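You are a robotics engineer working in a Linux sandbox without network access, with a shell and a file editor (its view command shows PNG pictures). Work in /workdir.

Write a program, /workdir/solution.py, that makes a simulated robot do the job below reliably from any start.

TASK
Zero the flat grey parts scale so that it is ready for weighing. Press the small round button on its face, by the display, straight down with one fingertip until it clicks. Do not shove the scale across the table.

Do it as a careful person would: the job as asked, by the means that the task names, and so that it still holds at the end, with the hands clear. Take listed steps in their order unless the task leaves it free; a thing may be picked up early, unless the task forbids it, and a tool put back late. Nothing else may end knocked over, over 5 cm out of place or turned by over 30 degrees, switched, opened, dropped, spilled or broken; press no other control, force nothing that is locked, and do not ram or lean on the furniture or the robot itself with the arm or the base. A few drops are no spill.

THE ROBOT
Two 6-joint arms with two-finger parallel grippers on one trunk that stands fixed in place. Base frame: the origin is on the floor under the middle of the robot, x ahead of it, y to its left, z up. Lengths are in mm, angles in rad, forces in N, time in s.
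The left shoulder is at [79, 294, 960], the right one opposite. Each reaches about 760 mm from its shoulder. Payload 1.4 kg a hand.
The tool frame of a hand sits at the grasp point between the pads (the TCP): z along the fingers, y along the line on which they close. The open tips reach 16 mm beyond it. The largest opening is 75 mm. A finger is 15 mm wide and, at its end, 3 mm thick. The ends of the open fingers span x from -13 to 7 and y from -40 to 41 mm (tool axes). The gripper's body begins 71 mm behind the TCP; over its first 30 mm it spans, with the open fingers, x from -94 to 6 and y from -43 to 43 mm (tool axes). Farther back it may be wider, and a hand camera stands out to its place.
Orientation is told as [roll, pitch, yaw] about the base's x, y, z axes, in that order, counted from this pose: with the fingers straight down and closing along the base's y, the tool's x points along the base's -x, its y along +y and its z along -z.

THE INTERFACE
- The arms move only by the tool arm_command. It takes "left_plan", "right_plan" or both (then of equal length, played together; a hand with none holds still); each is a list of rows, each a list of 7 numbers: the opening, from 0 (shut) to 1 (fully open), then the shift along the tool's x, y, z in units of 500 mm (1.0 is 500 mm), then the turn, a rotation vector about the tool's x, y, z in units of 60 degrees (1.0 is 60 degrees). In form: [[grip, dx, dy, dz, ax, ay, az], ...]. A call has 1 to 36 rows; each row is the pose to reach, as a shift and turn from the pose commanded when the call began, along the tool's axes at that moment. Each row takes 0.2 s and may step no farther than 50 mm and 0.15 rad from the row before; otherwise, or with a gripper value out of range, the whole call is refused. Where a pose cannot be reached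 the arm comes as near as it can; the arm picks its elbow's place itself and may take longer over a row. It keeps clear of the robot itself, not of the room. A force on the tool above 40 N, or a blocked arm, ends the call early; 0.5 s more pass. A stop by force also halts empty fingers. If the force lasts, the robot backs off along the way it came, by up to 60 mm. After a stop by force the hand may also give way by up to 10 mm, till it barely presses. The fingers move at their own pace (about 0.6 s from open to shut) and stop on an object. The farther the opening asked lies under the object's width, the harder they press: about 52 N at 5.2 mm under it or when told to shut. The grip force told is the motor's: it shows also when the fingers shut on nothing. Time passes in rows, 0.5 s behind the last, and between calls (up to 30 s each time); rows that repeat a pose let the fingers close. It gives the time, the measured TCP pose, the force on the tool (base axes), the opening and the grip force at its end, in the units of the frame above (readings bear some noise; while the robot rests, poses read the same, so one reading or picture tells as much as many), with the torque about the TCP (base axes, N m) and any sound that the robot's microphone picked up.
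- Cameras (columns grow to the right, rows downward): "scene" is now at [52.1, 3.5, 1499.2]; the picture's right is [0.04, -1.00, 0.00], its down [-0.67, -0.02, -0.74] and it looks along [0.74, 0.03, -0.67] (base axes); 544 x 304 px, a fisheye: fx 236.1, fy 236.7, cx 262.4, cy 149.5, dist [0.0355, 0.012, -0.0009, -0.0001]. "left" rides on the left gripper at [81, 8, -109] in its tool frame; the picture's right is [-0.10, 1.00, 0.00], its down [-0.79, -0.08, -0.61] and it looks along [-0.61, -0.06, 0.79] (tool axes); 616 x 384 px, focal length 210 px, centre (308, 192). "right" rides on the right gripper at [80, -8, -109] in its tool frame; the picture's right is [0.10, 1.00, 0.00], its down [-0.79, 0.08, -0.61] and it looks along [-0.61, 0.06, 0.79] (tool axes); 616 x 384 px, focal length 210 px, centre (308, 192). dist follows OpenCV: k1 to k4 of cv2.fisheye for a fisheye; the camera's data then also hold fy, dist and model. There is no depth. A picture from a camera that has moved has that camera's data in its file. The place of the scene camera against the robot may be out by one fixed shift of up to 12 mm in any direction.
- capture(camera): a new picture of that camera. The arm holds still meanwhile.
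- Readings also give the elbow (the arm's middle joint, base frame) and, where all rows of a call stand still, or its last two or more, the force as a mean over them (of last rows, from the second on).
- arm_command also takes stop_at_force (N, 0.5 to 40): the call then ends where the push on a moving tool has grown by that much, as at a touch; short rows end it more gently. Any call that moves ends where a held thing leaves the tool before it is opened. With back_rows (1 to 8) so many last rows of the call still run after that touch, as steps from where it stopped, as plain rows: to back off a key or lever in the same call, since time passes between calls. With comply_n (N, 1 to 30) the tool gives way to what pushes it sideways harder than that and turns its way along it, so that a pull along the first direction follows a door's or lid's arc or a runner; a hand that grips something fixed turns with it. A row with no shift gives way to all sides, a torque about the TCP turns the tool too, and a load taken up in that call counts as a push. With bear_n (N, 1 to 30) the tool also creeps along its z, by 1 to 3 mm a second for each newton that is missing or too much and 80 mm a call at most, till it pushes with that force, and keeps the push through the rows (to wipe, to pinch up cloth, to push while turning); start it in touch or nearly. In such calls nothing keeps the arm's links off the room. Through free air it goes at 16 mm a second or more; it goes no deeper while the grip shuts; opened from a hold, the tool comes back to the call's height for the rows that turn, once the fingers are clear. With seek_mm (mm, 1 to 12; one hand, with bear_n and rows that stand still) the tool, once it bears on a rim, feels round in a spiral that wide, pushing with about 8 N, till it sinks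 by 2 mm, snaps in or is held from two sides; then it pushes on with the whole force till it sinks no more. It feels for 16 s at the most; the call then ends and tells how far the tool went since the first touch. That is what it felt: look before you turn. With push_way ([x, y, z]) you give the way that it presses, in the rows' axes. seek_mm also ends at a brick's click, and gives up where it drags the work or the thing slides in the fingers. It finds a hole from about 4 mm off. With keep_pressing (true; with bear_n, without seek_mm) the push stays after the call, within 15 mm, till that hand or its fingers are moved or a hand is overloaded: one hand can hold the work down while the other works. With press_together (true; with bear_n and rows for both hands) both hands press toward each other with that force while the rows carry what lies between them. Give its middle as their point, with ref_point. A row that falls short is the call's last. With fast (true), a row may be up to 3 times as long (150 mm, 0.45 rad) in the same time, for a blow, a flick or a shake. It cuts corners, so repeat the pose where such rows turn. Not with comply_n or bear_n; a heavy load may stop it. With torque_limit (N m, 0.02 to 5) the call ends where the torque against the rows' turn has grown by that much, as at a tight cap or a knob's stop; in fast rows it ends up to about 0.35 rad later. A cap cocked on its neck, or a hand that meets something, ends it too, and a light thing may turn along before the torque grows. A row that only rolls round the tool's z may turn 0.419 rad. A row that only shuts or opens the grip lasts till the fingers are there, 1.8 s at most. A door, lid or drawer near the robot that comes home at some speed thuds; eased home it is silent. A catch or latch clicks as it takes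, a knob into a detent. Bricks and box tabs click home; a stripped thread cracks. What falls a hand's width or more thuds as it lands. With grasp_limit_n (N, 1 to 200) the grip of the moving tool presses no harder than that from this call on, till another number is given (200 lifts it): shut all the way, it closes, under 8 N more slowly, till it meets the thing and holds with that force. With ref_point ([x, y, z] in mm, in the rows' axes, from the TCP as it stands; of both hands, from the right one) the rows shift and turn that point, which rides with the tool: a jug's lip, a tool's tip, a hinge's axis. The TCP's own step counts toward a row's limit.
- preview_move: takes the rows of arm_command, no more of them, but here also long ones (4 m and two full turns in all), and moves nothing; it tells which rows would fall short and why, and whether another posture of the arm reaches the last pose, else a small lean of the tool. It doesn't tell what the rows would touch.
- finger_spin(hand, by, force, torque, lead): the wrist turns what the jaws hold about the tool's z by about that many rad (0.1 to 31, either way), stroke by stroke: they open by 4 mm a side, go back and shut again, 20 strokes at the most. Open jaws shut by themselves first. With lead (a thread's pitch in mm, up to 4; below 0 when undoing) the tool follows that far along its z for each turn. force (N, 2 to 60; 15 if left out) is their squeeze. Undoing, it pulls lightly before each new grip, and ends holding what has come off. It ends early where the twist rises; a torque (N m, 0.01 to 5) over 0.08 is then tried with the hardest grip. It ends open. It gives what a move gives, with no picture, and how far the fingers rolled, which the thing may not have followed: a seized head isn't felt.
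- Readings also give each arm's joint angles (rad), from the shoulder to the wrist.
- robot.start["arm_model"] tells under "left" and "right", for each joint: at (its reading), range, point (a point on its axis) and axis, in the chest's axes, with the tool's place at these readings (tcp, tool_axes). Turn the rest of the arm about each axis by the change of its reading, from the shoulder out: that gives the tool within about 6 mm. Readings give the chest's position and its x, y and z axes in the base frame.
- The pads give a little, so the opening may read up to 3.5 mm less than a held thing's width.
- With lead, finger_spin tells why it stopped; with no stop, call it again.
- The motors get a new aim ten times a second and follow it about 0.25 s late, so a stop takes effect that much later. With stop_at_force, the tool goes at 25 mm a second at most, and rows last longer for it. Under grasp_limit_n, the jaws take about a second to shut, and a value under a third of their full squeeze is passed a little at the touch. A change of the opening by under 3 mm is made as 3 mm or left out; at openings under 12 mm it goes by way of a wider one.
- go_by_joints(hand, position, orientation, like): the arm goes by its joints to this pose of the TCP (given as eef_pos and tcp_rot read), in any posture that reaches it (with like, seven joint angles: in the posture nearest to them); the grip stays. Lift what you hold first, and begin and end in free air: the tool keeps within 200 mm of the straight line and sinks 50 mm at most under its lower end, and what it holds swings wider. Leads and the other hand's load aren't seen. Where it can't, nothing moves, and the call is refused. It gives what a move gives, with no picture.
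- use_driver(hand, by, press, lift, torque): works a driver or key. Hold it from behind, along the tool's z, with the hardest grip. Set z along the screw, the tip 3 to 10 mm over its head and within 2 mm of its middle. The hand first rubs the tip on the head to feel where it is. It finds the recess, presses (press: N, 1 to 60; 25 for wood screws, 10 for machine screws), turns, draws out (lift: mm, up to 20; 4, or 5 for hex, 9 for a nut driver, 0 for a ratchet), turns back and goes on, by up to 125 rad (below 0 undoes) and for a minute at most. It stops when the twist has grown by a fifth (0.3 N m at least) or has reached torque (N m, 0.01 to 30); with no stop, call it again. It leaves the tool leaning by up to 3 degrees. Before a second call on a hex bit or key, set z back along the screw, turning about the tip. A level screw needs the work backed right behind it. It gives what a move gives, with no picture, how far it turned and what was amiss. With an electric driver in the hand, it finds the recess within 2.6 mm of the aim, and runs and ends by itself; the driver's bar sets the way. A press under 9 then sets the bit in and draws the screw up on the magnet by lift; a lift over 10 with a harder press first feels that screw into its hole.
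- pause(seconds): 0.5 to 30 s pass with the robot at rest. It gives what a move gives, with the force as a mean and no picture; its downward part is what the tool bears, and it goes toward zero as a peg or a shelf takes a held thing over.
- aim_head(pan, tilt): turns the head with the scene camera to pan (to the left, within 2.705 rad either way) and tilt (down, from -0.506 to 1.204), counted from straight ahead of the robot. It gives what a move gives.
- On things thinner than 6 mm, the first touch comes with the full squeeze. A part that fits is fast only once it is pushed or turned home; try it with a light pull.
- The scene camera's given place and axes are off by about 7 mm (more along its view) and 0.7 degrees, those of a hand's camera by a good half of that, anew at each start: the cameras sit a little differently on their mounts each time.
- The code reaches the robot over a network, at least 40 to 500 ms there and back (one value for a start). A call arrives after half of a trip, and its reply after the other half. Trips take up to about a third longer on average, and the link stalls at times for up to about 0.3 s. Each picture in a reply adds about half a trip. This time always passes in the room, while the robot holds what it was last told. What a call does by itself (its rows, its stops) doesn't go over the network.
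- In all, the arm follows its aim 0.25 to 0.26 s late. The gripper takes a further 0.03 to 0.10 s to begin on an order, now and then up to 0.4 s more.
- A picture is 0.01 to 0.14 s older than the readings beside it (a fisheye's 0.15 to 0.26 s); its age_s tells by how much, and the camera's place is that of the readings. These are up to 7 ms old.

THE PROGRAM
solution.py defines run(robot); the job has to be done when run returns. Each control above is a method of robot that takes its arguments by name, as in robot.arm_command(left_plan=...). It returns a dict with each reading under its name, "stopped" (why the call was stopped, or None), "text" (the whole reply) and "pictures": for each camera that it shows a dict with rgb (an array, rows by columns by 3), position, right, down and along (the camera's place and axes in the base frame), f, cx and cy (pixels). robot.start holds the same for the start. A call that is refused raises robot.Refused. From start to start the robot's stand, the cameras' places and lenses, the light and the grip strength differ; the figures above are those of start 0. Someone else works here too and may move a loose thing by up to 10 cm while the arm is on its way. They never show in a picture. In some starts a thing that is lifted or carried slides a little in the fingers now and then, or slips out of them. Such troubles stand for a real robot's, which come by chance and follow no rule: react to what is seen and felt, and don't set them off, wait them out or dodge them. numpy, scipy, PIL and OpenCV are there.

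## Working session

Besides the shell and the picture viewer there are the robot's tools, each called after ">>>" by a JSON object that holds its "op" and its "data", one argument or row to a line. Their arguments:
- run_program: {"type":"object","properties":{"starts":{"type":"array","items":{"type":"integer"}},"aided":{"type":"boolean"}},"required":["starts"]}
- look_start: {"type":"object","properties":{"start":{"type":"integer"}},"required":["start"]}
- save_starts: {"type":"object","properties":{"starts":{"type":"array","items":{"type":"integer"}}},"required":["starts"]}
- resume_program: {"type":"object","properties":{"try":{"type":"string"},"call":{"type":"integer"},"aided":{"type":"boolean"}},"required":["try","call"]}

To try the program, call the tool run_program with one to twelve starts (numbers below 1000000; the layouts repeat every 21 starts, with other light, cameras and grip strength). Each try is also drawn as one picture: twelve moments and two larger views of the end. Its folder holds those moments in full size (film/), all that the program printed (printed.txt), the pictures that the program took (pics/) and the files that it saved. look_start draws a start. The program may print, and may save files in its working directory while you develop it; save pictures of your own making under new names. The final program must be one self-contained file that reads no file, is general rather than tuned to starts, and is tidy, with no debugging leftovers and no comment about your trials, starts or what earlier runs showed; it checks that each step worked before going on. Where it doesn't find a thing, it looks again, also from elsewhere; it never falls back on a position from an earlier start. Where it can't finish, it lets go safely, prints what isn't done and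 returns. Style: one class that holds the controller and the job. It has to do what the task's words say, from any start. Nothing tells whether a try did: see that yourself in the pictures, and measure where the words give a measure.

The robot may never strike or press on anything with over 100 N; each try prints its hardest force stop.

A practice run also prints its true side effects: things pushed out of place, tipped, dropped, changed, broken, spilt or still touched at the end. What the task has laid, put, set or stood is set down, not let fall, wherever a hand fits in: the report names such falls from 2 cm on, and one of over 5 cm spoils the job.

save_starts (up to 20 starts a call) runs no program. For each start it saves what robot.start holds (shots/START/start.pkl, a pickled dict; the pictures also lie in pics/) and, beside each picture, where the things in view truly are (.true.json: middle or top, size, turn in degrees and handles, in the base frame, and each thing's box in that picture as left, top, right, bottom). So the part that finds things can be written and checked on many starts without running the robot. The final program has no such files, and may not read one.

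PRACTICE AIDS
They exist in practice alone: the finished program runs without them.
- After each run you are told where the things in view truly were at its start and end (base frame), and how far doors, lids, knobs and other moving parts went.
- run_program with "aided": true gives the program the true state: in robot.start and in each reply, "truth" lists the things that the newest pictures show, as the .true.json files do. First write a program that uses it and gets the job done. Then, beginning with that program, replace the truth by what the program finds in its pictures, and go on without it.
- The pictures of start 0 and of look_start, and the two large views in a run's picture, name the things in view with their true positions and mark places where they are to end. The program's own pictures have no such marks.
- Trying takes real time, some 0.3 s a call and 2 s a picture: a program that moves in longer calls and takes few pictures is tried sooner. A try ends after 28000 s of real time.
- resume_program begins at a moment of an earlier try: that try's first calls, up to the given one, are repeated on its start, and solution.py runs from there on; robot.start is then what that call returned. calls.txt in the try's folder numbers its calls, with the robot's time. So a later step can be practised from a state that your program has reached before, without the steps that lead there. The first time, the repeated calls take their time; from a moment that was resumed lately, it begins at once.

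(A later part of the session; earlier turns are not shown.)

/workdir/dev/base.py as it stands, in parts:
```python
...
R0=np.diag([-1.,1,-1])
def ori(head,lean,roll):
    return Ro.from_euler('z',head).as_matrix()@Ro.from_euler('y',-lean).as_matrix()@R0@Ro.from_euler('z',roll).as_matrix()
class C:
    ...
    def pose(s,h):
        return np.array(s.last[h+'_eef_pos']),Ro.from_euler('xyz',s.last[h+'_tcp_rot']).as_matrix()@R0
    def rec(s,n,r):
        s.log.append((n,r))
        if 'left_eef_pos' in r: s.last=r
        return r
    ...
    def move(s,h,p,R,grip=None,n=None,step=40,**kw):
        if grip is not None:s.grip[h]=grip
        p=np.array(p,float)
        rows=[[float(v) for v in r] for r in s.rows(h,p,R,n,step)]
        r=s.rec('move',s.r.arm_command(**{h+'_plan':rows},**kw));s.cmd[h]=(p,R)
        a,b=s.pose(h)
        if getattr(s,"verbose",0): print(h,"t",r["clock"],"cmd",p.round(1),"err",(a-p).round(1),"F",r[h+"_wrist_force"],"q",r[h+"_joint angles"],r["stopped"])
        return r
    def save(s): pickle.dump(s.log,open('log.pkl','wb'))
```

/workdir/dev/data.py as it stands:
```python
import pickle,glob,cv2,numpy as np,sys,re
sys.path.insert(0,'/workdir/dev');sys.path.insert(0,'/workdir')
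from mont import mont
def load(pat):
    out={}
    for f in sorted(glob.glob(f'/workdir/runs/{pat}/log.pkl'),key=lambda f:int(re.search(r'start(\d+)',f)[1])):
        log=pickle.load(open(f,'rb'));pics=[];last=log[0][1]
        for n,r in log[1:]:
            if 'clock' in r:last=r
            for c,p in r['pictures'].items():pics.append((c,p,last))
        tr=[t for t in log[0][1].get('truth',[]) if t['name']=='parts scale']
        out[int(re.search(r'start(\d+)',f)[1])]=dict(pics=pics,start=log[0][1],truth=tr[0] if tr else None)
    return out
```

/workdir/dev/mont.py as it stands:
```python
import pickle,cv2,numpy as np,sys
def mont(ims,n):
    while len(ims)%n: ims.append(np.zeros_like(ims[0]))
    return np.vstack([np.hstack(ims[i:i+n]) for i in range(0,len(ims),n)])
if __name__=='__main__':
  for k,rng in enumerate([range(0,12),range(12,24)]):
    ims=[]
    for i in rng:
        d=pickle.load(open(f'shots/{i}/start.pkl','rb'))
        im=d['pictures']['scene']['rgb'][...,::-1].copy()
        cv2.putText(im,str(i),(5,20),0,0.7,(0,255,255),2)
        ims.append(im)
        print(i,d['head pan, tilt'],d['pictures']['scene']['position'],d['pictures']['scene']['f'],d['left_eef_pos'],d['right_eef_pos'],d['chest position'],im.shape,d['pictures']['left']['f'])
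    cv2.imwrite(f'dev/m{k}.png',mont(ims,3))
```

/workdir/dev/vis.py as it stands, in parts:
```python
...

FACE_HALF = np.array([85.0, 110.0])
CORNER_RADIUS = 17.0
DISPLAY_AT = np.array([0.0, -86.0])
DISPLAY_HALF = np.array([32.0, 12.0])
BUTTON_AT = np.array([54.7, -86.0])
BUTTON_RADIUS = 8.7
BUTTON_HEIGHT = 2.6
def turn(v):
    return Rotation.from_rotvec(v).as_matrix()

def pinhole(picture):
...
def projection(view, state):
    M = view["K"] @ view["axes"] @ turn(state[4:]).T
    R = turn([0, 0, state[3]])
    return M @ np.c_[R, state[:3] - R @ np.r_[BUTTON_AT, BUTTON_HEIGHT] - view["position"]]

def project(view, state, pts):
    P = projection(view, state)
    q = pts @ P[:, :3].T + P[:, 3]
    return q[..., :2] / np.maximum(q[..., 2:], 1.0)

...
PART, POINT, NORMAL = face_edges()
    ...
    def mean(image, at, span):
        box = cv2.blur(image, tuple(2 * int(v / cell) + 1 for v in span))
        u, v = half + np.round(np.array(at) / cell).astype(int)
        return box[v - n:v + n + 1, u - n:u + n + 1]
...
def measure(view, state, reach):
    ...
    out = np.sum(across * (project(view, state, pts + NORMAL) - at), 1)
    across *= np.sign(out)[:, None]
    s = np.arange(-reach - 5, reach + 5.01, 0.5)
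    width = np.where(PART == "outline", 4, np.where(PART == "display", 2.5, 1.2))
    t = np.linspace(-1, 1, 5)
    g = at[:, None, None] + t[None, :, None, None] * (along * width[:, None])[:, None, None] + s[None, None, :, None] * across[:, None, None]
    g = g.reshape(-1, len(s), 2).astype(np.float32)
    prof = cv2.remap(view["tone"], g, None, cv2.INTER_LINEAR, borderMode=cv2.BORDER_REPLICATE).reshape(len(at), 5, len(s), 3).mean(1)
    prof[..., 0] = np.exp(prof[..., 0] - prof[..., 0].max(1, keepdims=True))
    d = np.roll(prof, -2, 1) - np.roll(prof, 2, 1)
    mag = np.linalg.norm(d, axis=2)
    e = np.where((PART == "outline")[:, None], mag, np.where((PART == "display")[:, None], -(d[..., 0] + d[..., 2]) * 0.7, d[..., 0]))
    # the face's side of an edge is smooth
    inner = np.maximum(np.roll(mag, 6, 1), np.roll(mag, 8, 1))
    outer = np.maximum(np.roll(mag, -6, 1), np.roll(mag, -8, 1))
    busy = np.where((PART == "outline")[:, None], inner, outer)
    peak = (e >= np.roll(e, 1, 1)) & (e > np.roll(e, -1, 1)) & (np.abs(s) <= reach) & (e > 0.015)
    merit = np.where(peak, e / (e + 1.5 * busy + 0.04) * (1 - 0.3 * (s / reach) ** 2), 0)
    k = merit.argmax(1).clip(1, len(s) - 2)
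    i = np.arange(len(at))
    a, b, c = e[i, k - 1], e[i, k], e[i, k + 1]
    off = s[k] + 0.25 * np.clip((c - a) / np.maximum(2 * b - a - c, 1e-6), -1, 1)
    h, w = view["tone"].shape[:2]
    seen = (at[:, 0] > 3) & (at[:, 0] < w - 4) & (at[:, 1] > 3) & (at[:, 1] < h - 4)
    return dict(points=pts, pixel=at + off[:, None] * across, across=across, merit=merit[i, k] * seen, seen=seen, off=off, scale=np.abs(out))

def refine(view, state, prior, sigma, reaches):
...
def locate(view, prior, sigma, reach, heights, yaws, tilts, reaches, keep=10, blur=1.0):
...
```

View /workdir/dev/v.png

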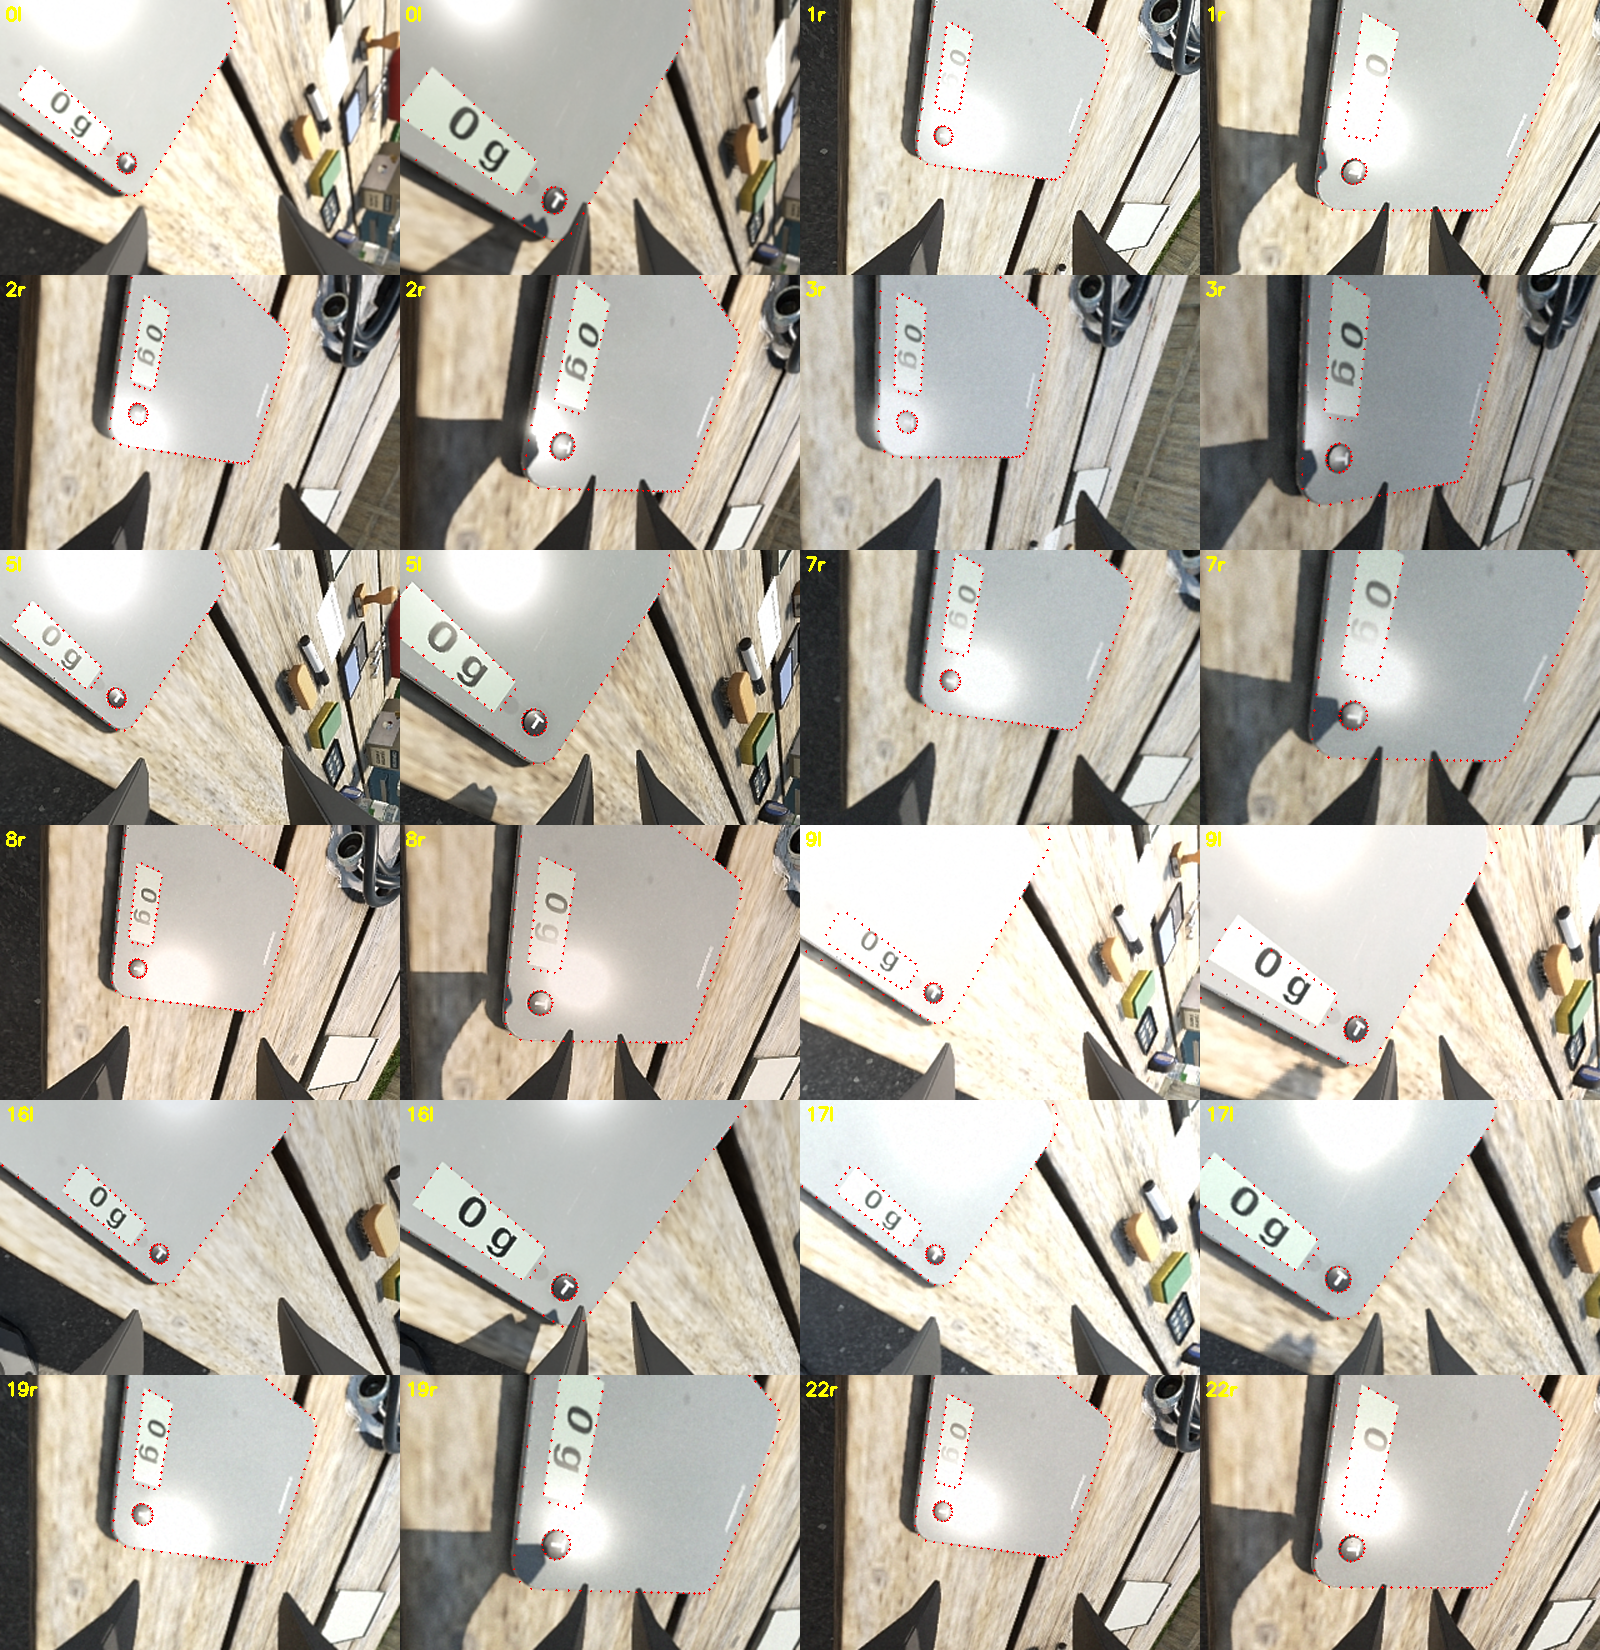

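```bash
cd /workdir; cat > dev/t2.py <<'E'
import sys,time;sys.path.insert(0,'dev')
from data import *
from vis import *
np.set_printoptions(suppress=True,linewidth=220,precision=1)
D=load('004_*');res=pickle.load(open('dev/res.pkl','rb'))
for hand in ('left','right'):
  for j in (2,3):
    offs=[]
    for k,d in D.items():
        if d['pics'][j][0]!=hand or k==9:continue
        st,m=res[k,j];o=m['off']/m['scale'];o[m['merit']<.3]=np.nan;offs.append(o)
    o=np.array(offs)
    out=[]
    for p in('outline','display'):
        for n in ([1,0,0],[0,1,0],[-1,0,0],[0,-1,0]):
            out.append(np.nanmedian(o[:,(PART==p)&(NORMAL@n>.999)]))
    print(hand,j,np.array(out),'corner',np.nanmedian(o[:,-30:-18],0),'\n    button',np.nanmedian(o[:,-18:],0))
ims=[]
for k,j in ((5,3),(16,3),(17,3),(3,3),(8,3),(9,3)):
    p=D[k]['pics'][j][1];v=pinhole(p);st=res[k,j][0];c=.25
    H=projection(v,st)@np.array([[c,0,-60],[0,-c,-60],[0,0,0],[0,0,1]])
    im=cv2.warpPerspective(p['rgb'][...,::-1],H,(640,280),flags=cv2.INTER_CUBIC|cv2.WARP_INVERSE_MAP)
    for x in POINT: cv2.circle(im,(int((x[0]+60)/c),int((-60-x[1])/c)),1,(0,0,255),-1)
    ims.append(im)
cv2.imwrite('dev/v.png',mont(ims,2))
E
python dev/t2.py 2>/dev/null
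```

```text
left 2 [ 0.   1.   0.3 -0.  -2.5  0.3  0.   0.4] corner [-0.7 -0.8 -0.3  nan  nan  nan -0.3 -0.6 -0.6 -1.1 -1.7 -1.1] 
    button [ 0.   0.1  0.6  0.8  0.7  1.3  1.4  1.   0.6  0.4  0.2  0.1  0.1  0.1  0.  -0.1  0.   0. ]
left 3 [ 0.1  nan  nan -0.1 -2.5  0.1 -0.   0.5] corner [-0.5 -0.6  2.5  nan  nan  nan  nan -0.8 -0.9 -0.8 -1.3 -0.8] 
    button [-0.   0.   0.1  0.1  0.1  0.4  0.7  0.4  0.2  0.2  0.2  0.2  0.3  0.4  0.2  0.2  0.1  0. ]
right 2 [ 0.  -0.2  0.2 -0.1 -2.4  0.4 -0.1  0.4] corner [-0.9 -1.9  0.5 -3.5 -3.4 -2.2  nan  nan  nan -1.1 -1.7 -1.4] 
    button [ 0.5  0.2  0.1 -0.1 -0.3 -0.1 -0.2 -0.  -0.  -0.   0.   0.1  0.2  0.3  0.3  0.5  0.5  0.6]
right 3 [ 0.  -0.2  0.3 -0.1 -2.4  0.3 -0.1  0.4] corner [-0.9  0.3  0.3 -2.5 -2.5 -1.5  nan  nan  nan -1.  -1.6 -0.9] 
    button [ 0.5  0.2  0.  -0.  -0.1 -0.2 -0.1 -0.   0.1  0.2  0.1  0.1  0.2  0.4  0.7  0.7  0.9  0.7]
```

View /workdir/dev/v.png

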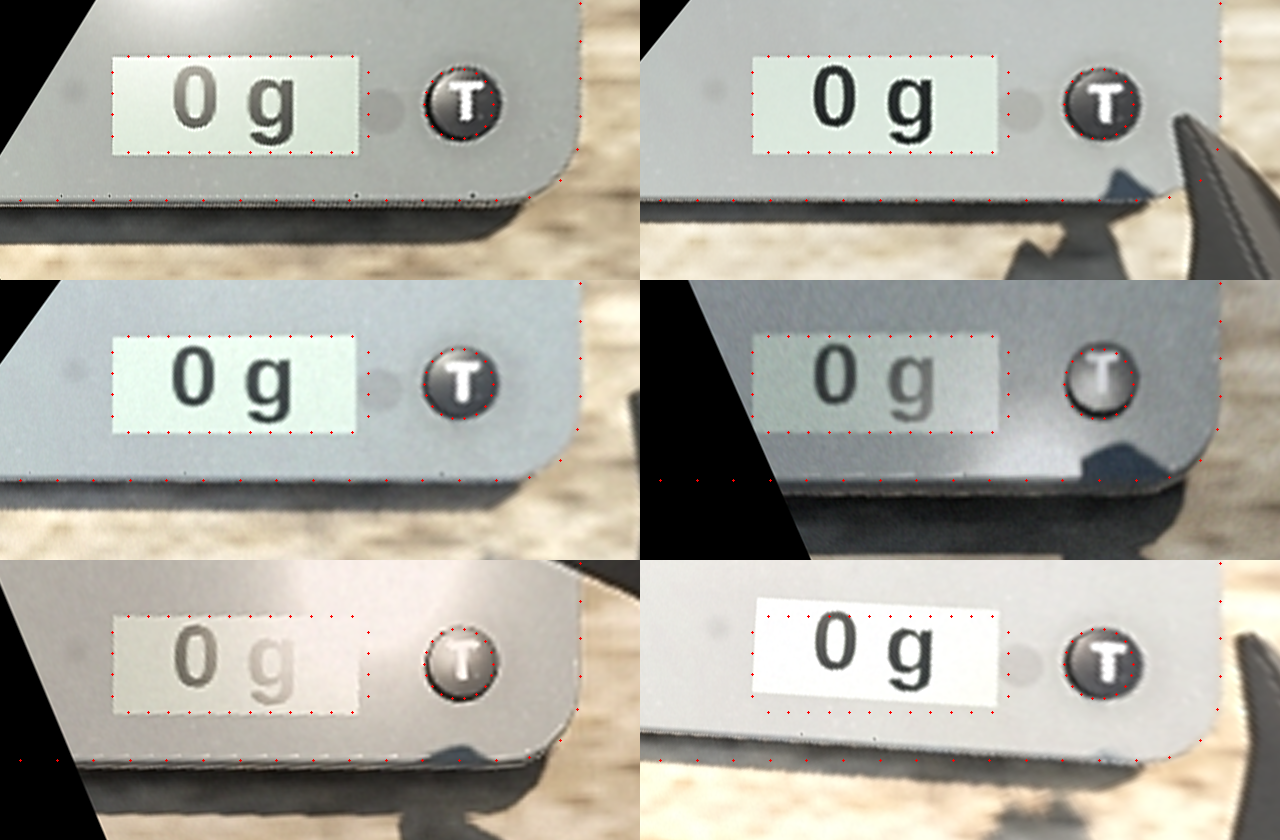

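```bash
cd /workdir; cat > dev/t3.py <<'E'
import sys,time;sys.path.insert(0,'dev')
from data import *
import vis
from vis import *
np.set_printoptions(suppress=True,linewidth=220,precision=2)
D=load('004_*');res=pickle.load(open('dev/res.pkl','rb'))
keys=[(k,j) for k in D for j in (2,3) if k not in(9,0)]
V={kj:pinhole(D[kj[0]]['pics'][kj[1]][1]) for kj in keys};S={kj:res[kj][0] for kj in keys}
g=np.array([85,110,20,-1,-86,30.7,12.3,9.]);sig=np.array([15,15,8,.001,.02,.02,.02])
P0=POINT.copy();g0=np.array([85,110,17,0,-86,32,12,8.7])
def pts(g):
    P=P0.copy();n=NORMAL[:,:2];d=g-g0
    corner=(PART=='outline')&(abs(n).max(1)<.999);o=(PART=='outline')&~corner
    P[o,:2]+=n[o]*d[:2]
    P[corner,:2]+=np.sign(n[corner])*(d[:2]-d[2])+n[corner]*d[2]
    k=PART=='display';P[k,:2]+=d[3:5]+n[k]*d[5:7]
    k=PART=='button';P[k,:2]+=n[k]*d[7]
    return P
for it in range(5):
    vis.POINT=pts(g);A=np.zeros((8,8));B=np.zeros(8)
    for kj in keys:
        v=V[kj];S[kj],q,m=refine(v,S[kj],S[kj],sig,[4,2,2]);st=S[kj]
        f=lambda x,gg:np.sum((project(v,x,m['points']+pts(gg)-vis.POINT)-m['pixel'])*m['across'],1)
        r=f(st,g);w=np.sqrt(m['merit'])/(1+(r/1.)**2)
        J=np.array([f(st+d,g)-r for d in np.diag(sig)/100]).T*w[:,None];J=np.delete(J,3,1)
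        G=np.array([(f(st,g+d)-r)*10 for d in np.eye(8)/10]).T*w[:,None]
        Q=np.linalg.qr(J)[0];G-=Q@(Q.T@G);A+=G.T@G;B+=G.T@(r*w)
    g=g-np.linalg.solve(A,B);print(g,np.sqrt(np.diag(np.linalg.inv(A)))*.4)
for k in D:
    if (k,2) in S:
        a=[np.linalg.norm((V[k,2]['position']-S[k,2][:3])-(V[k,3]['position']-S[k,3][:3])),np.linalg.norm(V[k,2]['position']-V[k,3]['position'])]
        print(k,np.array(a),S[k,3][:3]-S[k,2][:3],np.degrees(S[k,3][4:]-S[k,2][4:]))
E
python dev/t3.py
```

```text
[ 84.27 109.33  20.58  -0.14 -85.74  30.26  12.21   8.75] [0.1  0.07 0.2  0.13 0.06 0.07 0.03 0.03]
[ 84.01 109.13  20.71   0.18 -85.68  30.09  12.15   8.67] [0.1  0.06 0.19 0.12 0.05 0.07 0.03 0.03]
[ 83.92 109.07  20.7    0.29 -85.66  30.03  12.13   8.64] [0.1  0.06 0.19 0.12 0.05 0.07 0.03 0.03]
[ 83.9  109.05  20.69   0.31 -85.66  30.02  12.12   8.63] [0.1  0.06 0.19 0.12 0.05 0.07 0.03 0.03]
[ 83.9  109.05  20.69   0.31 -85.66  30.02  12.12   8.63] [0.1  0.06 0.19 0.12 0.05 0.07 0.03 0.03]
1 [88.97 88.2 ] [-1.37  1.41  0.48] [-0.04  0.06 -0.09]
2 [84.98 85.41] [-0.2  -0.52 -0.61] [-0.29  0.04  0.03]
3 [86.26 86.28] [-0.47 -0.24 -0.23] [-0.39 -0.03 -0.09]
5 [85.98 83.96] [-3.05  1.63  0.87] [ 0.92  0.12 -0.01]
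7 [83.39 83.76] [-0.41  0.11 -0.52] [ 0.05 -0.01  0.02]
8 [88.97 85.91] [-0.7  -1.96  2.75] [0.19 0.   0.09]
16 [83.26 83.96] [ 0.74  2.81 -1.  ] [ 0.47  0.01 -0.19]
17 [83.44 86.64] [ 4.76 11.91 -4.71] [ 2.47 -0.58  0.06]
19 [83.47 84.41] [ 0.01 -0.69 -1.1 ] [-0.32  0.08 -0.05]
22 [85.86 86.24] [ 0.31  0.15 -0.28] [-0.04  0.08 -0.02]
```

```bash
cd /workdir; cat > dev/t4.py <<'E'
import sys,time;sys.path.insert(0,'dev')
from data import *
from vis import *
from base import R0,Ro
np.set_printoptions(suppress=True,linewidth=220,precision=2)
D=load('004_*');ims=[]
def tip(p,guess):
    g=p['rgb'].astype('f4').mean(2);s=4
    M=np.array([[1/s,0,guess[0]-22],[0,1/s,guess[1]-18]])
    z=cv2.warpAffine(g,M,(44*s,40*s),flags=cv2.INTER_CUBIC|cv2.WARP_INVERSE_MAP)
    lo,hi=np.percentile(z,4),np.percentile(z,60)
    m=(z<(lo+hi)/2).astype('u1');n,l,st,_=cv2.connectedComponentsWithStats(m)
    k=1+st[1:,4].argmax();ys,xs=np.nonzero(l==k);top=ys<ys.min()+2*s
    t=np.array([xs[top].mean(),ys.min()])
    im=cv2.cvtColor(z.clip(0,255).astype('u1'),8);cv2.circle(im,(int(t[0]),int(t[1])),2,(0,0,255),-1);ims.append(im)
    return M@[*t,1]
for k,d in D.items():
    out=[]
    for j in (1,2):
        c,p,l=d['pics'][j];R=Ro.from_euler('xyz',l[c+'_tcp_rot']).as_matrix()@R0;T=np.array(l[c+'_eef_pos']);w=l[c+'_gripper_width']
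        v=pinhole(p);cam=R.T@(v['position']-T);A=v['K']@v['axes']@R
        rays=[]
        for sg in(-1,1):
            q=A@(np.array([6,sg*(w/2+1.5),16])-cam);px=tip(p,q[:2]/q[2]);rays.append(np.linalg.solve(A,[*px,1]))
        t=np.linalg.lstsq(np.c_[-rays[0],rays[1]],[0,w+3,0],rcond=None)[0]
        out+=[w,cam+t[0]*rays[0]+[0,w/2,0],cam+t[1]*rays[1]-[0,w/2,0]]
    print(k,c,cam,*out)
cv2.imwrite('dev/v.png',mont(ims,8))
E
python dev/t4.py
```

```text
0 left [  79.      8.58 -109.42] 75.1 [ 8.28 -1.16 19.23] [15.82  0.92 23.03] 25.1 [ 9.76 -0.29 15.44] [ 9.68  2.71 15.4 ]
1 right [  80.33   -7.23 -108.05] 75.1 [ 7.09 -0.42 19.41] [ 7.39  2.58 19.58] 24.4 [12.53 -0.66 10.47] [20.14 -0.77 14.67]
2 right [  79.98   -7.08 -108.21] 75.2 [16.84  5.17  4.82] [24.28  7.25  8.79] 24.4 [ 9.29  2.23 18.37] [ 9.18  5.23 18.31]
3 right [  79.9    -7.46 -108.16] 75.1 [ 8.15 -1.62 12.57] [ 8.02  1.38 12.49] 24.4 [19.65  6.7  17.02] [ 8.25  1.41 11.67]
5 left [  78.42    8.48 -109.51] 75.0 [ 6.49 -0.36 19.41] [15.45  1.32 23.93] 24.9 [ 9.92  1.41 13.15] [ 9.68  4.41 13.02]
7 right [  80.28   -7.55 -108.  ] 75.0 [14.07 -4.74 13.21] [14.4  -1.75 13.39] 25.1 [ 29.01  -2.37 -14.63] [ 33.72  -0.42 -12.13]
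8 right [  80.08   -7.26 -108.39] 74.9 [ 5.09 -9.47 20.36] [ 4.86 -6.47 20.22] 25.2 [ 26.09  -5.41 -16.73] [ 33.45  -5.17 -12.72]
9 left [  78.39    8.76 -109.7 ] 74.9 [ 1.99  2.8  15.14] [ 1.86  5.8  15.06] 24.8 [ 2.55  2.81 14.37] [ 2.59  5.81 14.39]
16 left [  78.22    8.75 -109.72] 75.1 [10.85 -1.93  9.06] [10.36  1.06  8.78] 24.8 [ 9.86 -1.32 11.07] [ 9.62  1.68 10.93]
17 left [  78.36    8.65 -109.49] 74.9 [ 4.76 -3.52 13.09] [ 4.77 -0.52 13.1 ] 25.2 [ 4.83 -4.65 12.52] [ 4.83 -1.65 12.53]
19 right [  80.22   -7.33 -108.35] 74.9 [10.26 -0.32  7.83] [10.31  2.68  7.86] 24.5 [ 27.61   0.14 -21.18] [ 35.81  -0.63 -16.45]
22 right [  80.41   -7.62 -108.3 ] 75.0 [ 6.48 -1.97 13.1 ] [ 6.27  1.03 12.97] 25.1 [16.88 -1.41 -3.99] [26.49 -3.84  1.53]
```

View /workdir/dev/v.png

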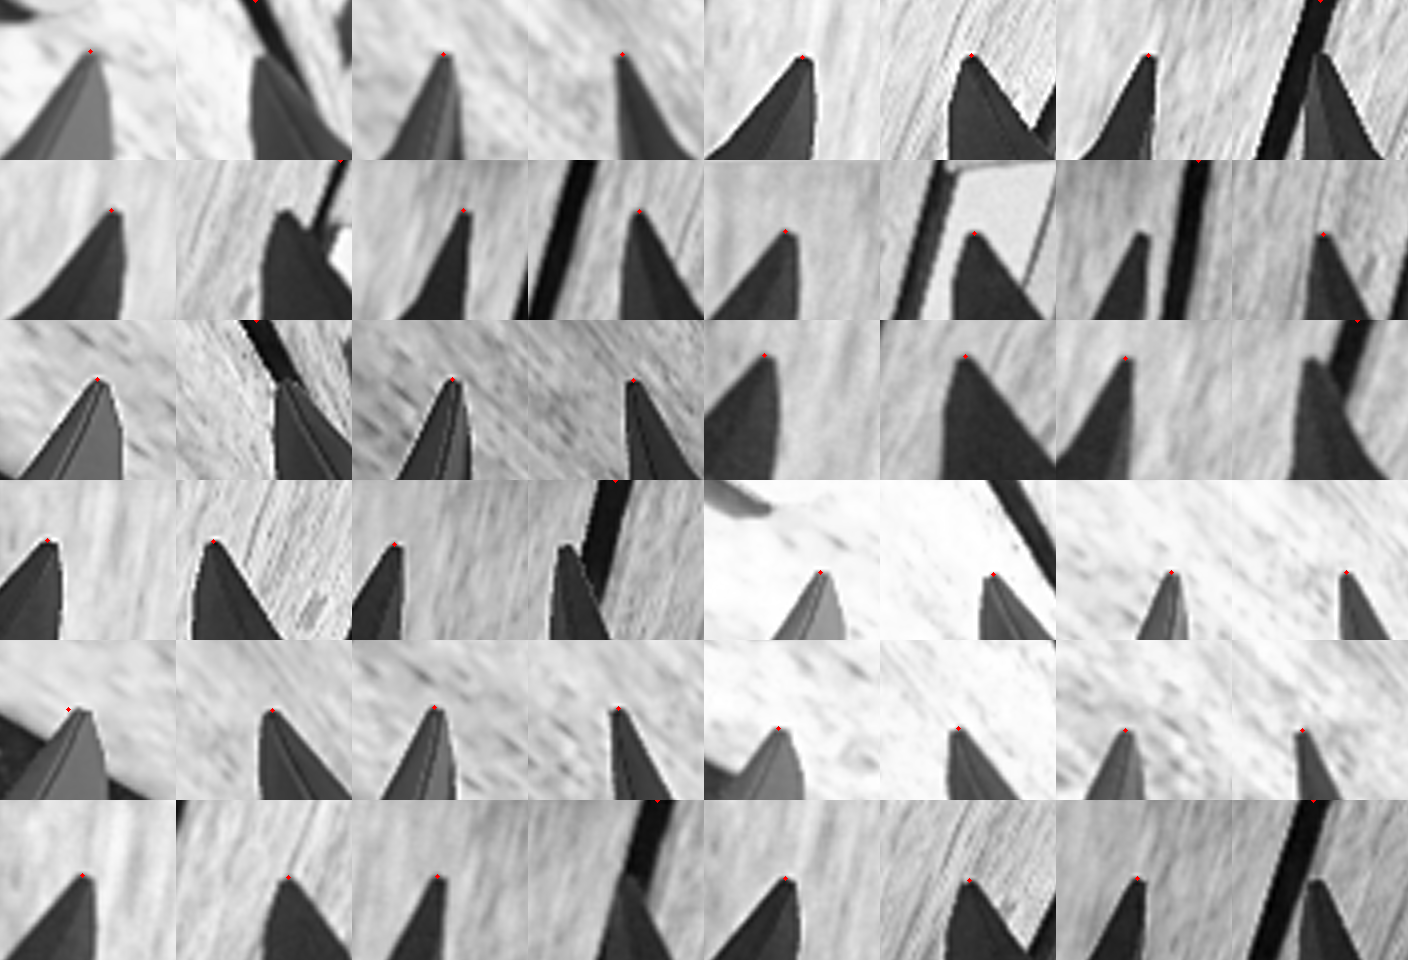

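```bash
cd /workdir; python - <<'E'
s=open('dev/vis.py').read()
s=s.replace("[85.0, 110.0]","[84.0, 109.0]").replace("CORNER_RADIUS = 17.0","CORNER_RADIUS = 21.0").replace("[0.0, -86.0]","[0.2, -85.7]").replace("[32.0, 12.0]","[30.0, 12.1]").replace("RADIUS = 8.7","RADIUS = 8.6")
s=s.replace("""    prof[..., 0] = np.exp(""","""    light = prof[..., 0].copy()
    prof[..., 0] = np.exp(""")
s=s.replace("""    k = merit.argmax(1)""","""    inside = project(view, state, 0.7 * pts[PART == "outline"]).astype(np.float32)
    face = np.percentile(cv2.remap(view["tone"], inside[None], None, cv2.INTER_LINEAR, borderMode=cv2.BORDER_REPLICATE)[..., 0], 35)
    merit[(PART == "outline")[:, None] & (np.roll(light, 5, 1) < face - 0.3)] = 0
    k = merit.argmax(1)""")
s+='''
TIP = np.array([7.0, 1.5, 16.0])
def find_tips(backdrop, view, tcp, R, width):
    eye = R.T @ (view["position"] - tcp)
    A = view["K"] @ view["axes"] @ R
    half = width / 2 + TIP[1]
    guess = [A @ ([TIP[0], side * half, TIP[2]] - eye) for side in (-1, 1)]
    guess = [g[:2] / g[2] for g in guess]
    u = (guess[1] - guess[0]) / np.linalg.norm(guess[1] - guess[0])
    v = np.array([-u[1], u[0]])
    zoom = 6
    wedge = np.ones((23 * zoom, 24 * zoom), np.float32)
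    apex = np.array([7, 5])
    cv2.fillPoly(wedge, [np.int32((np.array(WEDGE) + apex) * zoom)], 0)
    wedge = cv2.GaussianBlur(wedge, (0, 0), 0.7 * zoom)
    rays, scores, dbg = [], [], []
    for side, g in zip((-1, 1), guess):
        M = np.c_[side * u / zoom, v / zoom, g - 29 * side * u - 27 * v]
        patch = cv2.warpAffine(backdrop, M, (68 * zoom, 67 * zoom), flags=cv2.INTER_CUBIC | cv2.WARP_INVERSE_MAP)
        _, best, _, at = cv2.minMaxLoc(cv2.matchTemplate(patch, wedge, cv2.TM_CCOEFF_NORMED))
        rays.append(np.linalg.solve(A, [*(M @ [*(at + apex * zoom), 1]), 1]))
        scores.append(best)
        im = cv2.cvtColor(patch.clip(0, 255).astype("u1"), 8)
        cv2.polylines(im, [np.int32((np.array(WEDGE) + apex) * zoom + at)], False, (0, 0, 255))
        dbg.append(im[at[1]:at[1] + 23 * zoom, at[0]:at[0] + 24 * zoom])
    depth = np.linalg.lstsq(np.c_[-rays[0], rays[1]], [0, 2 * half, 0], rcond=None)[0]
    shift = eye + depth[0] * rays[0] - [TIP[0], -half, TIP[2]]
    return shift, scores, dbg
WEDGE = [(-3.3, 18), (-3.0, 8), (-1.4, 0), (1.4, 0), (11.5, 18)]
'''
open('dev/vis.py','w').write(s)
E
python dev/t1.py | grep -A3 -E '^(0|9|17|5) '
cat dev/base.py dev/vis.py > solution.py; cat >> solution.py <<'E'
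np.set_printoptions(suppress=True,linewidth=220,precision=1)
def run(robot):
    c=C(robot)
    r=c.rec('aim',robot.aim_head(pan=0,tilt=0.8))
    c.move('left',[420,120,1000],R0,grip=.46)
    c.move('right',[330,-200,1000],R0,grip=.46)
    Rr=ori(np.radians(70),np.radians(80),np.radians(90))
    c.move('right',[330,-60,990],Rr,grip=0)
    c.move('right',[345,55,1000],Rr)
    c.rec('cap',robot.capture(camera='left'))
    c.move('right',[330,-60,990],Rr)
    c.move('left',[300,300,980],R0,grip=.46)
    c.move('right',[300,-300,980],R0,grip=.46)
    v=pinhole(c.rec('cap',robot.capture(camera='scene'))['pictures']['scene'])
    (st,q,m,sc),fits=locate(v,np.array([700,0,780,-np.pi/2,0,0,0]),np.array([500,500,60,1,.004,.004,.004]),400,[-80,-40,0,40,80],np.radians(np.arange(-40,41,4)),[0],[3,2,2],keep=5,blur=.4)
    b=st[:3]
    H='left' if b[1]>0 else 'right';y0=300 if H=='left' else -300
    h=np.arctan2(b[1]-y0,b[0]-60);D=np.hypot(b[1]-y0,b[0]-60)
    R=ori(h,np.radians(np.interp(D,[630,720],[30,54])),np.radians(95))
    u=np.array([np.cos(h),np.sin(h),0])
    tip=np.array([3,-20,16.]);shift=np.zeros(3);back=None
    def look(first=False,cal=True):
        nonlocal st,back,shift
        p=c.rec('cap',robot.capture(camera=H))['pictures'][H];v=pinhole(p)
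        if first:(st,q,m,sc),fits=locate(v,st,np.array([60,60,20,.03,.07,.07,.07]),130,[-36,-18,0,18,36],np.radians([-8,-4,0,4,8]),np.radians([-6,-3,0,3,6]),[10,7,5,3,2,2],keep=30)
        else:(st,q,m,sc),fits=locate(v,st,np.array([15,15,8,.01,.02,.02,.02]),40,[-6,0,6],np.radians([-2,0,2]),np.radians([-1.5,0,1.5]),[7,5,3,2,2],keep=10)
        g=p['rgb'].astype('f4').mean(2);back=g if back is None else np.maximum(back,g)
        T,Rm=c.pose(H);sc=None
        if cal and not first: shift,sc,_=find_tips(back,v,T,Rm,c.last[H+'_gripper_width'])
        gap=v['position']+turn(st[4:])@(T+Rm@(tip+shift)-v['position'])-st[:3]
        print('   gap',gap,'w',np.degrees(st[4:]),'b',st[:3],'q',np.array(list(q.values()))*100,*([shift,np.array(sc)*100] if sc else []))
        return gap
    c.move(H,b-R@tip-u*30+[0,50,130],R)
    gap=look(True)
    for z in (50,18,8):
        c.move(H,c.cmd[H][0]-gap+[0,0,z],R,step=20);gap=look()
    p0=c.cmd[H][0]-[gap[0],gap[1],0];T0=c.pose(H)[0]
    for d in range(4,60,4):
        r=c.move(H,p0-[0,0,d],R,n=2);T,Rm=c.pose(H)
        extra=[l for l in r['text'].split('\n') if not l.startswith(('left','right','chest','head','clock'))]
        print(d,'moved',T-T0,'rot',np.degrees(Ro.from_matrix(Rm@R.T).as_rotvec()),'F',r[H+'_wrist_force'],r[H+'_gripper_width'],extra,[k for k in r if k not in robot.start and 'allow' not in k],end='')
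        gap=look(cal=False)
        if extra or r[H+'_wrist_force'][2]>22:break
    r=c.move(H,p0+[0,0,30],R,step=15);print(r['text'][-200:]);look(cal=False)
    c.save()
E
```

```text
0 scene [-10.68  17.83  12.77] -1.0 [0.58 0.26 0.05] 0.69 0.2
     left [ -9.15 -11.75  15.16] -0.9 [-2.46  4.44 -0.43] [0.65 0.31 0.52] 0.62 8 0.3
     left [ -9.05 -14.48  18.03] -0.8 [-3.08  4.44 -0.75] [0.63 0.66 0.67] 0.7 5 0.1
     left [ -8.59 -14.66  17.6 ] -0.8 [-2.92  4.4  -0.69] [0.5  0.65 0.76] 0.66 5 0.1
--
5 scene [ 1.18 -0.28  8.84] 0.0 [0.57 0.34 0.06] 0.74 0.2
     left [19.51  3.17 -4.19] -0.1 [-2.29 -3.54  0.54] [0.75 0.63 0.72] 0.67 10 0.3
     left [19.57  3.   -4.15] -0.1 [-2.39 -3.56  0.52] [0.78 0.71 0.7 ] 0.66 5 0.1
     left [16.5   4.28 -3.05] -0.1 [-1.77 -3.37  0.54] [0.75 0.7  0.78] 0.63 5 0.1
--
9 scene [ 4.95 -1.27 18.56] 0.5 [0.58 0.31 0.06] 0.78 0.2
     left [-7.44 -7.88  3.67] 0.9 [ 0.02  1.05 -2.35] [0.61 0.01 0.75] 0.51 5 0.3
     left [ -8.15 -11.44   5.76] 0.9 [-0.78  1.19 -2.43] [0.62 0.46 0.8 ] 0.61 5 0.1
     left [ -6.28 -16.03   9.32] 0.9 [-2.18  0.9  -2.31] [0.61 0.52 0.84] 0.48 5 0.1
--
17 scene [-6.93  8.42 -3.5 ] -0.4 [0.57 0.41 0.1 ] 0.94 0.2
     left [-21.42  -7.49  -4.6 ] 0.1 [-2.33 -0.46 -2.49] [0.37 0.27 0.02] 0.56 1 0.3
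     left [-6.58 -6.85 -4.85] -0.1 [-2.33 -1.28 -2.18] [0.65 0.56 0.67] 0.66 5 0.1
     left [ 0.12  3.18 -8.39] -0.1 [-0.77 -2.11 -2.03] [0.64 0.65 0.72] 0.67 5 0.1
```

>>> {"op": "run_program", "data": {
  "starts": [4,0,3],
  "aided": true
}}

```text
start 4: the program ran to its end; ended at 28 s after 24 calls; force stops 0; side effects: none; picture: runs/005_start4/film.png
truly, at the start (base frame, mm): parts scale middle [741.0, -1.0, 776.0], turned -90.0 degrees
truly, at the end (base frame, mm): parts scale tare button middle [654.0, -55.0, 786.0], slid to -0.0 (shut 0.0, open 2.0); parts scale middle [741.0, -1.0, 776.0], turned -90.0 degrees; worn hose washer middle [930.0, 147.0, 787.0], turned -96.0 degrees; hose coupling middle [940.0, 145.0, 784.0], turned -96.0 degrees; parts brush middle [899.0, -312.0, 784.0], turned -85.0 degrees; marker pen middle [979.0, -332.0, 776.0], turned -78.0 degrees
truly, parts that move: parts scale tare button slides from 0 (shut) to 2 (open) mm: -0 at the start, -0 to 1.6 on the way, -0 at the end
   gap [-38.2  54.9 147.3] w [-1.5 -3.5  2.6] b [664.2 -53.3 789.9] q [68.5 35.6 66.2]
   gap [ 1.4  0.1 46.6] w [-1.4 -3.6  2.7] b [669.7 -52.4 789.3] q [60.2 39.6 70.1] [-3.5 -0.3  4.7] [94.4 97.5]
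   gap [ 1.  -0.  20.4] w [-1.6 -3.8  2.8] b [672.3 -54.4 788.2] q [55.7 49.5 77.6] [-4.8  0.   4.8] [93.8 97.5]
   gap [ 1.9  0.4 13.7] w [-1.7 -3.9  2.7] b [672.3 -53.3 787.5] q [53.4 52.2 70.1] [-3.2  0.1  5. ] [93.7 97.5]
4 moved [ -3.8  -1.5 -11.9] rot [-0.2 -0.2 -0.3] F [8.0, 2.7, -0.4] 34.1 [] []   gap [-3.  -0.8  1.9] w [-1.7 -3.9  2.7] b [673.2 -53.8 787.5] q [52.9 62.7 61.8]
8 moved [ -3.8  -2.2 -14.2] rot [-0.2 -0.3 -0.3] F [3.5, 1.2, 0.8] 34.1 ['heard: click'] ['heard']   gap [-3.4 -0.9 -0.3] w [-1.6 -3.9  2.7] b [673.7 -54.1 787.3] q [53.6 66.1 43.6]
051.1]
right joints allow a turn about the tool's z of: [0.349, -0.349]
chest position: [-0.1, -0.0, 960.0]
chest axes: [[1.0, 0.0, 0.0], [0.0, 1.0, 0.0], [0.0, 0.0, 1.0]]
head pan, tilt: [0.0, 0.799]
   gap [-9.4 -2.8 14.7] w [-1.5 -3.8  2.9] b [673.  -54.2 788.2] q [57.9 55.8 65.9]

start 0: the program ran to its end; ended at 54 s after 44 calls; force stops 0; side effects: none; picture: runs/005_start0/film.png
truly, at the start (base frame, mm): parts scale middle [790.0, 75.0, 771.0], turned -87.0 degrees
truly, at the end (base frame, mm): parts scale tare button middle [707.0, 16.0, 781.0], slid to -0.0 (shut 0.0, open 2.0); parts scale middle [790.0, 75.0, 771.0], turned -87.0 degrees; parts brush middle [964.0, -228.0, 779.0], turned -82.0 degrees; marker pen middle [1045.0, -244.0, 771.0], turned -75.0 degrees
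truly, parts that move: parts scale tare button slides from 0 (shut) to 2 (open) mm: -0 at the start, -0 to 0.6 on the way, -0 at the end
 q [56.3 45.2 79.3] [ 3.3  5.9 -0.4] [95.9 97.1]
   gap [-9.9 13.2 23.2] w [-3.3  4.5 -0.3] b [705.3  -1.3 801.2] q [54.  63.3 65.5] [ 3.1 -4.6  2.9] [96.1 97.2]
4 moved [-1.6  1.  -5.9] rot [ 0.2  0.6 -0.5] F [0.2, -0.7, -1.4] 35.1 [] ['left hand out of reach, approached as far as the arm can']   gap [-12.1  14.4  17.5] w [-3.2  4.6 -0.4] b [704.9  -1.5 801.1] q [51.8 63.1 66.9]
8 moved [ 0.   0.2 -1.1] rot [-0.1  0.1 -0.6] F [-2.5, 1.0, 1.1] 35.1 [] []   gap [-10.   13.4  23. ] w [-3.2  4.6 -0.5] b [704.3  -1.7 800.3] q [52.3 63.7 72.1]
12 moved [ 3.8  4.7 -3. ] rot [-0.4 -0.5 -0.3] F [-3.4, 2.5, -0.5] 35.1 [] []   gap [-9.2 12.7 21.3] w [-3.1  4.6 -0.7] b [707.1   3.5 799.8] q [49.4 62.8 74.6]
16 moved [ 2.5  3.6 -8.4] rot [-0.1 -0.2 -0.5] F [2.4, -0.2, 0.1] 35.1 [] []   gap [-12.8   7.3  16. ] w [-3.   4.7 -0.9] b [709.    8.3 799.5] q [51.2 61.7 71.3]
20 moved [  2.4   3.2 -12.4] rot [-0.1 -0.2 -0.4] F [3.2, -2.0, -1.1] 35.1 [] []   gap [-12.2   7.   11.7] w [-3.   4.7 -0.8] b [708.4   8.2 799.8] q [54.  62.3 68.2]
24 moved [  3.1   3.5 -11.9] rot [-0.2 -0.3 -0.4] F [-3.2, 2.0, 1.6] 35.1 [] []   gap [-11.8   6.4  12.6] w [-3.1  4.7 -0.9] b [708.6   8.8 799.6] q [51.8 62.9 68.9]
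28 moved [  1.4   2.1 -20.8] rot [-0.  -0.1 -0.5] F [5.9, -2.1, -0.8] 35.1 [] []   gap [-12.4   6.2   3.1] w [-3.4  4.9 -0.8] b [707.3   7.1 800.7] q [50.4 51.8 70.1]
32 moved [  0.7   3.3 -28.8] rot [ 0.1  0.2 -0.4] F [-0.8, 0.7, 0.5] 35.1 [] []   gap [-12.8   8.1  -4.4] w [-3.1  4.8 -0.8] b [706.8   7.1 799.7] q [53.8 62.6 62.8]
36 moved [  2.3   2.3 -27.9] rot [-0.3 -0.3 -0.4] F [-5.6, 4.5, 1.3] 35.1 [] []   gap [-10.6   6.8  -3.1] w [-3.1  4.8 -0.8] b [706.6   7.2 799.1] q [52.  61.7 54.2]
40 moved [  2.7   0.3 -25.9] rot [-0.4 -0.7 -0.5] F [7.5, -2.5, -0.7] 35.1 [] []   gap [-9.6  5.  -1.2] w [-3.1  4.8 -0.8] b [706.3   7.1 799.2] q [51.5 62.2 53.1]
44 moved [  3.4   0.6 -28. ] rot [-0.5 -0.8 -0.5] F [2.4, -1.4, 0.8] 35.1 [] []   gap [-8.8  5.3 -3.3] w [-3.1  4.7 -0.8] b [706.4   6.9 799.3] q [51.6 61.6 50.5]
48 moved [  5.3   0.5 -27.6] rot [-0.8 -1.6 -0.3] F [-9.2, 5.4, 1.6] 35.1 ['heard: click'] ['heard']   gap [-6.1  4.2 -2.8] w [-3.3  4.6 -0.9] b [706.    7.4 799.3] q [50.9 62.1 50.5]
, 1224.0]
left joints allow a turn about the tool's z of: [0.349, 0.0]
chest position: [0.0, -0.0, 960.0]
chest axes: [[1.0, 0.0, 0.0], [0.0, 1.0, 0.0], [0.0, 0.0, 1.0]]
head pan, tilt: [0.002, 0.799]
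   gap [-15.3   9.2  18.9] w [-3.1  4.6 -0.7] b [708.5   6.2 800.4] q [57.9 64.1 75.9]

start 3: the program ran to its end; ended at 36 s after 38 calls; force stops 0; side effects: none; picture: runs/005_start3/film.png
truly, at the start (base frame, mm): parts scale middle [800.0, 55.0, 776.0], turned -90.0 degrees
truly, at the end (base frame, mm): parts scale tare button middle [714.0, 0.0, 786.0], slid to -0.0 (shut 0.0, open 2.0); parts scale middle [800.0, 55.0, 776.0], turned -90.0 degrees; parts brush middle [961.0, -255.0, 784.0], turned -85.0 degrees; hose coupling middle [998.0, 203.0, 785.0], turned -95.0 degrees; marker pen middle [1041.0, -274.0, 776.0], turned -78.0 degrees
truly, parts that move: parts scale tare button slides from 0 (shut) to 2 (open) mm: -0 at the start, -0 to 0.3 on the way, -0 at the end
   gap [-77.   60.7 124.3] w [ 3.9  1.2 -2.5] b [705.5   5.4 793.5] q [64.7 55.7 70.7]
   gap [ 1.1  5.  55. ] w [ 4.6  1.5 -2.2] b [708.8   3.2 794.9] q [57.  60.3 79.4] [ 0.8  2.2 -3. ] [95.9 97.2]
   gap [-1.5  0.2 13.8] w [ 4.7  1.6 -2.3] b [709.2   3.1 794.9] q [54.3 58.  64. ] [ 0.6  1.1 -2.3] [95.8 96.6]
   gap [ 0.6 -1.  11.5] w [ 4.7  1.6 -2.3] b [710.    3.1 795.3] q [53.9 58.2 61.8] [ 0.7  1.5 -2.2] [95.7 96.6]
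4 moved [-0.5 -0.1 -5. ] rot [-0.4 -0.5 -0.4] F [4.0, -2.3, -0.5] 35.1 [] []   gap [ 0.6 -1.2  6.7] w [ 4.5  1.6 -2.4] b [709.6   2.6 795.5] q [53.8 50.3 59.4]
8 moved [-0.2 -0.6 -5. ] rot [-0.6 -0.6 -0.3] F [9.1, -4.2, -1.0] 35.1 [] []   gap [ 1.4 -1.5  6.8] w [ 4.8  1.6 -2.4] b [709.2   2.9 794.8] q [54.9 57.4 58. ]
12 moved [-0.8 -0.7 -9.1] rot [-0.6 -0.6 -0.3] F [8.2, -4.7, -0.1] 35.1 [] []   gap [ 0.9 -1.4  3.1] w [ 4.8  1.6 -2.4] b [709.    2.8 794.4] q [54.9 56.2 61. ]
16 moved [ 0.1 -0.6 -9.9] rot [-0.7 -0.8 -0.4] F [-7.5, 4.1, 1.7] 35.1 [] []   gap [ 1.8 -1.7  2.6] w [ 4.6  1.5 -2.3] b [709.4   2.9 794.4] q [54.4 52.2 61.5]
20 moved [  0.9  -0.7 -10.2] rot [-0.9 -1.2 -0.3] F [-13.6, 7.5, 4.3] 34.8 [] []   gap [ 2.8 -2.   2.7] w [ 4.7  1.5 -2.3] b [709.3   2.9 794. ] q [54.  57.1 61.3]
24 moved [  1.6  -1.8 -10.9] rot [-1.1 -1.6 -0.3] F [-11.0, 7.5, 3.8] 34.8 [] []   gap [ 3.9 -2.9  2. ] w [ 4.6  1.4 -2.2] b [709.4   2.5 794.1] q [51.7 52.2 57.4]
28 moved [  3.6  -2.8 -10.9] rot [-1.4 -2.1 -0.3] F [-9.0, 5.8, 4.0] 34.8 [] []   gap [ 5.8 -4.   1.8] w [ 4.7  1.4 -2.2] b [709.7   2.6 794. ] q [52.4 57.8 48.2]
32 moved [  4.5  -3.2 -11.4] rot [-1.6 -2.6 -0.3] F [-1.4, 1.7, 2.2] 35.1 [] []   gap [ 7.  -4.4  1.3] w [ 4.7  1.5 -2.2] b [709.5   2.3 794. ] q [50.7 54.2 42. ]
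36 moved [  6.   -3.8 -12.3] rot [-1.7 -3.  -0.2] F [-7.6, 4.3, 4.9] 34.8 ['heard: click'] ['heard']   gap [ 8.1 -5.1  0.1] w [ 4.8  1.5 -2.2] b [710.1   2.6 794.1] q [50.6 56.9 47.3]
 1224.1]
left joints allow a turn about the tool's z of: [0.349, -0.175]
chest position: [-0.0, 0.1, 959.9]
chest axes: [[1.0, 0.0, 0.0], [0.0, 1.0, 0.0], [0.0, 0.0, 1.0]]
head pan, tilt: [0.0, 0.798]
   gap [-3.4  0.9 19. ] w [ 4.7  1.8 -2.2] b [709.3   3.7 796. ] q [53.9 58.2 73.3]
```

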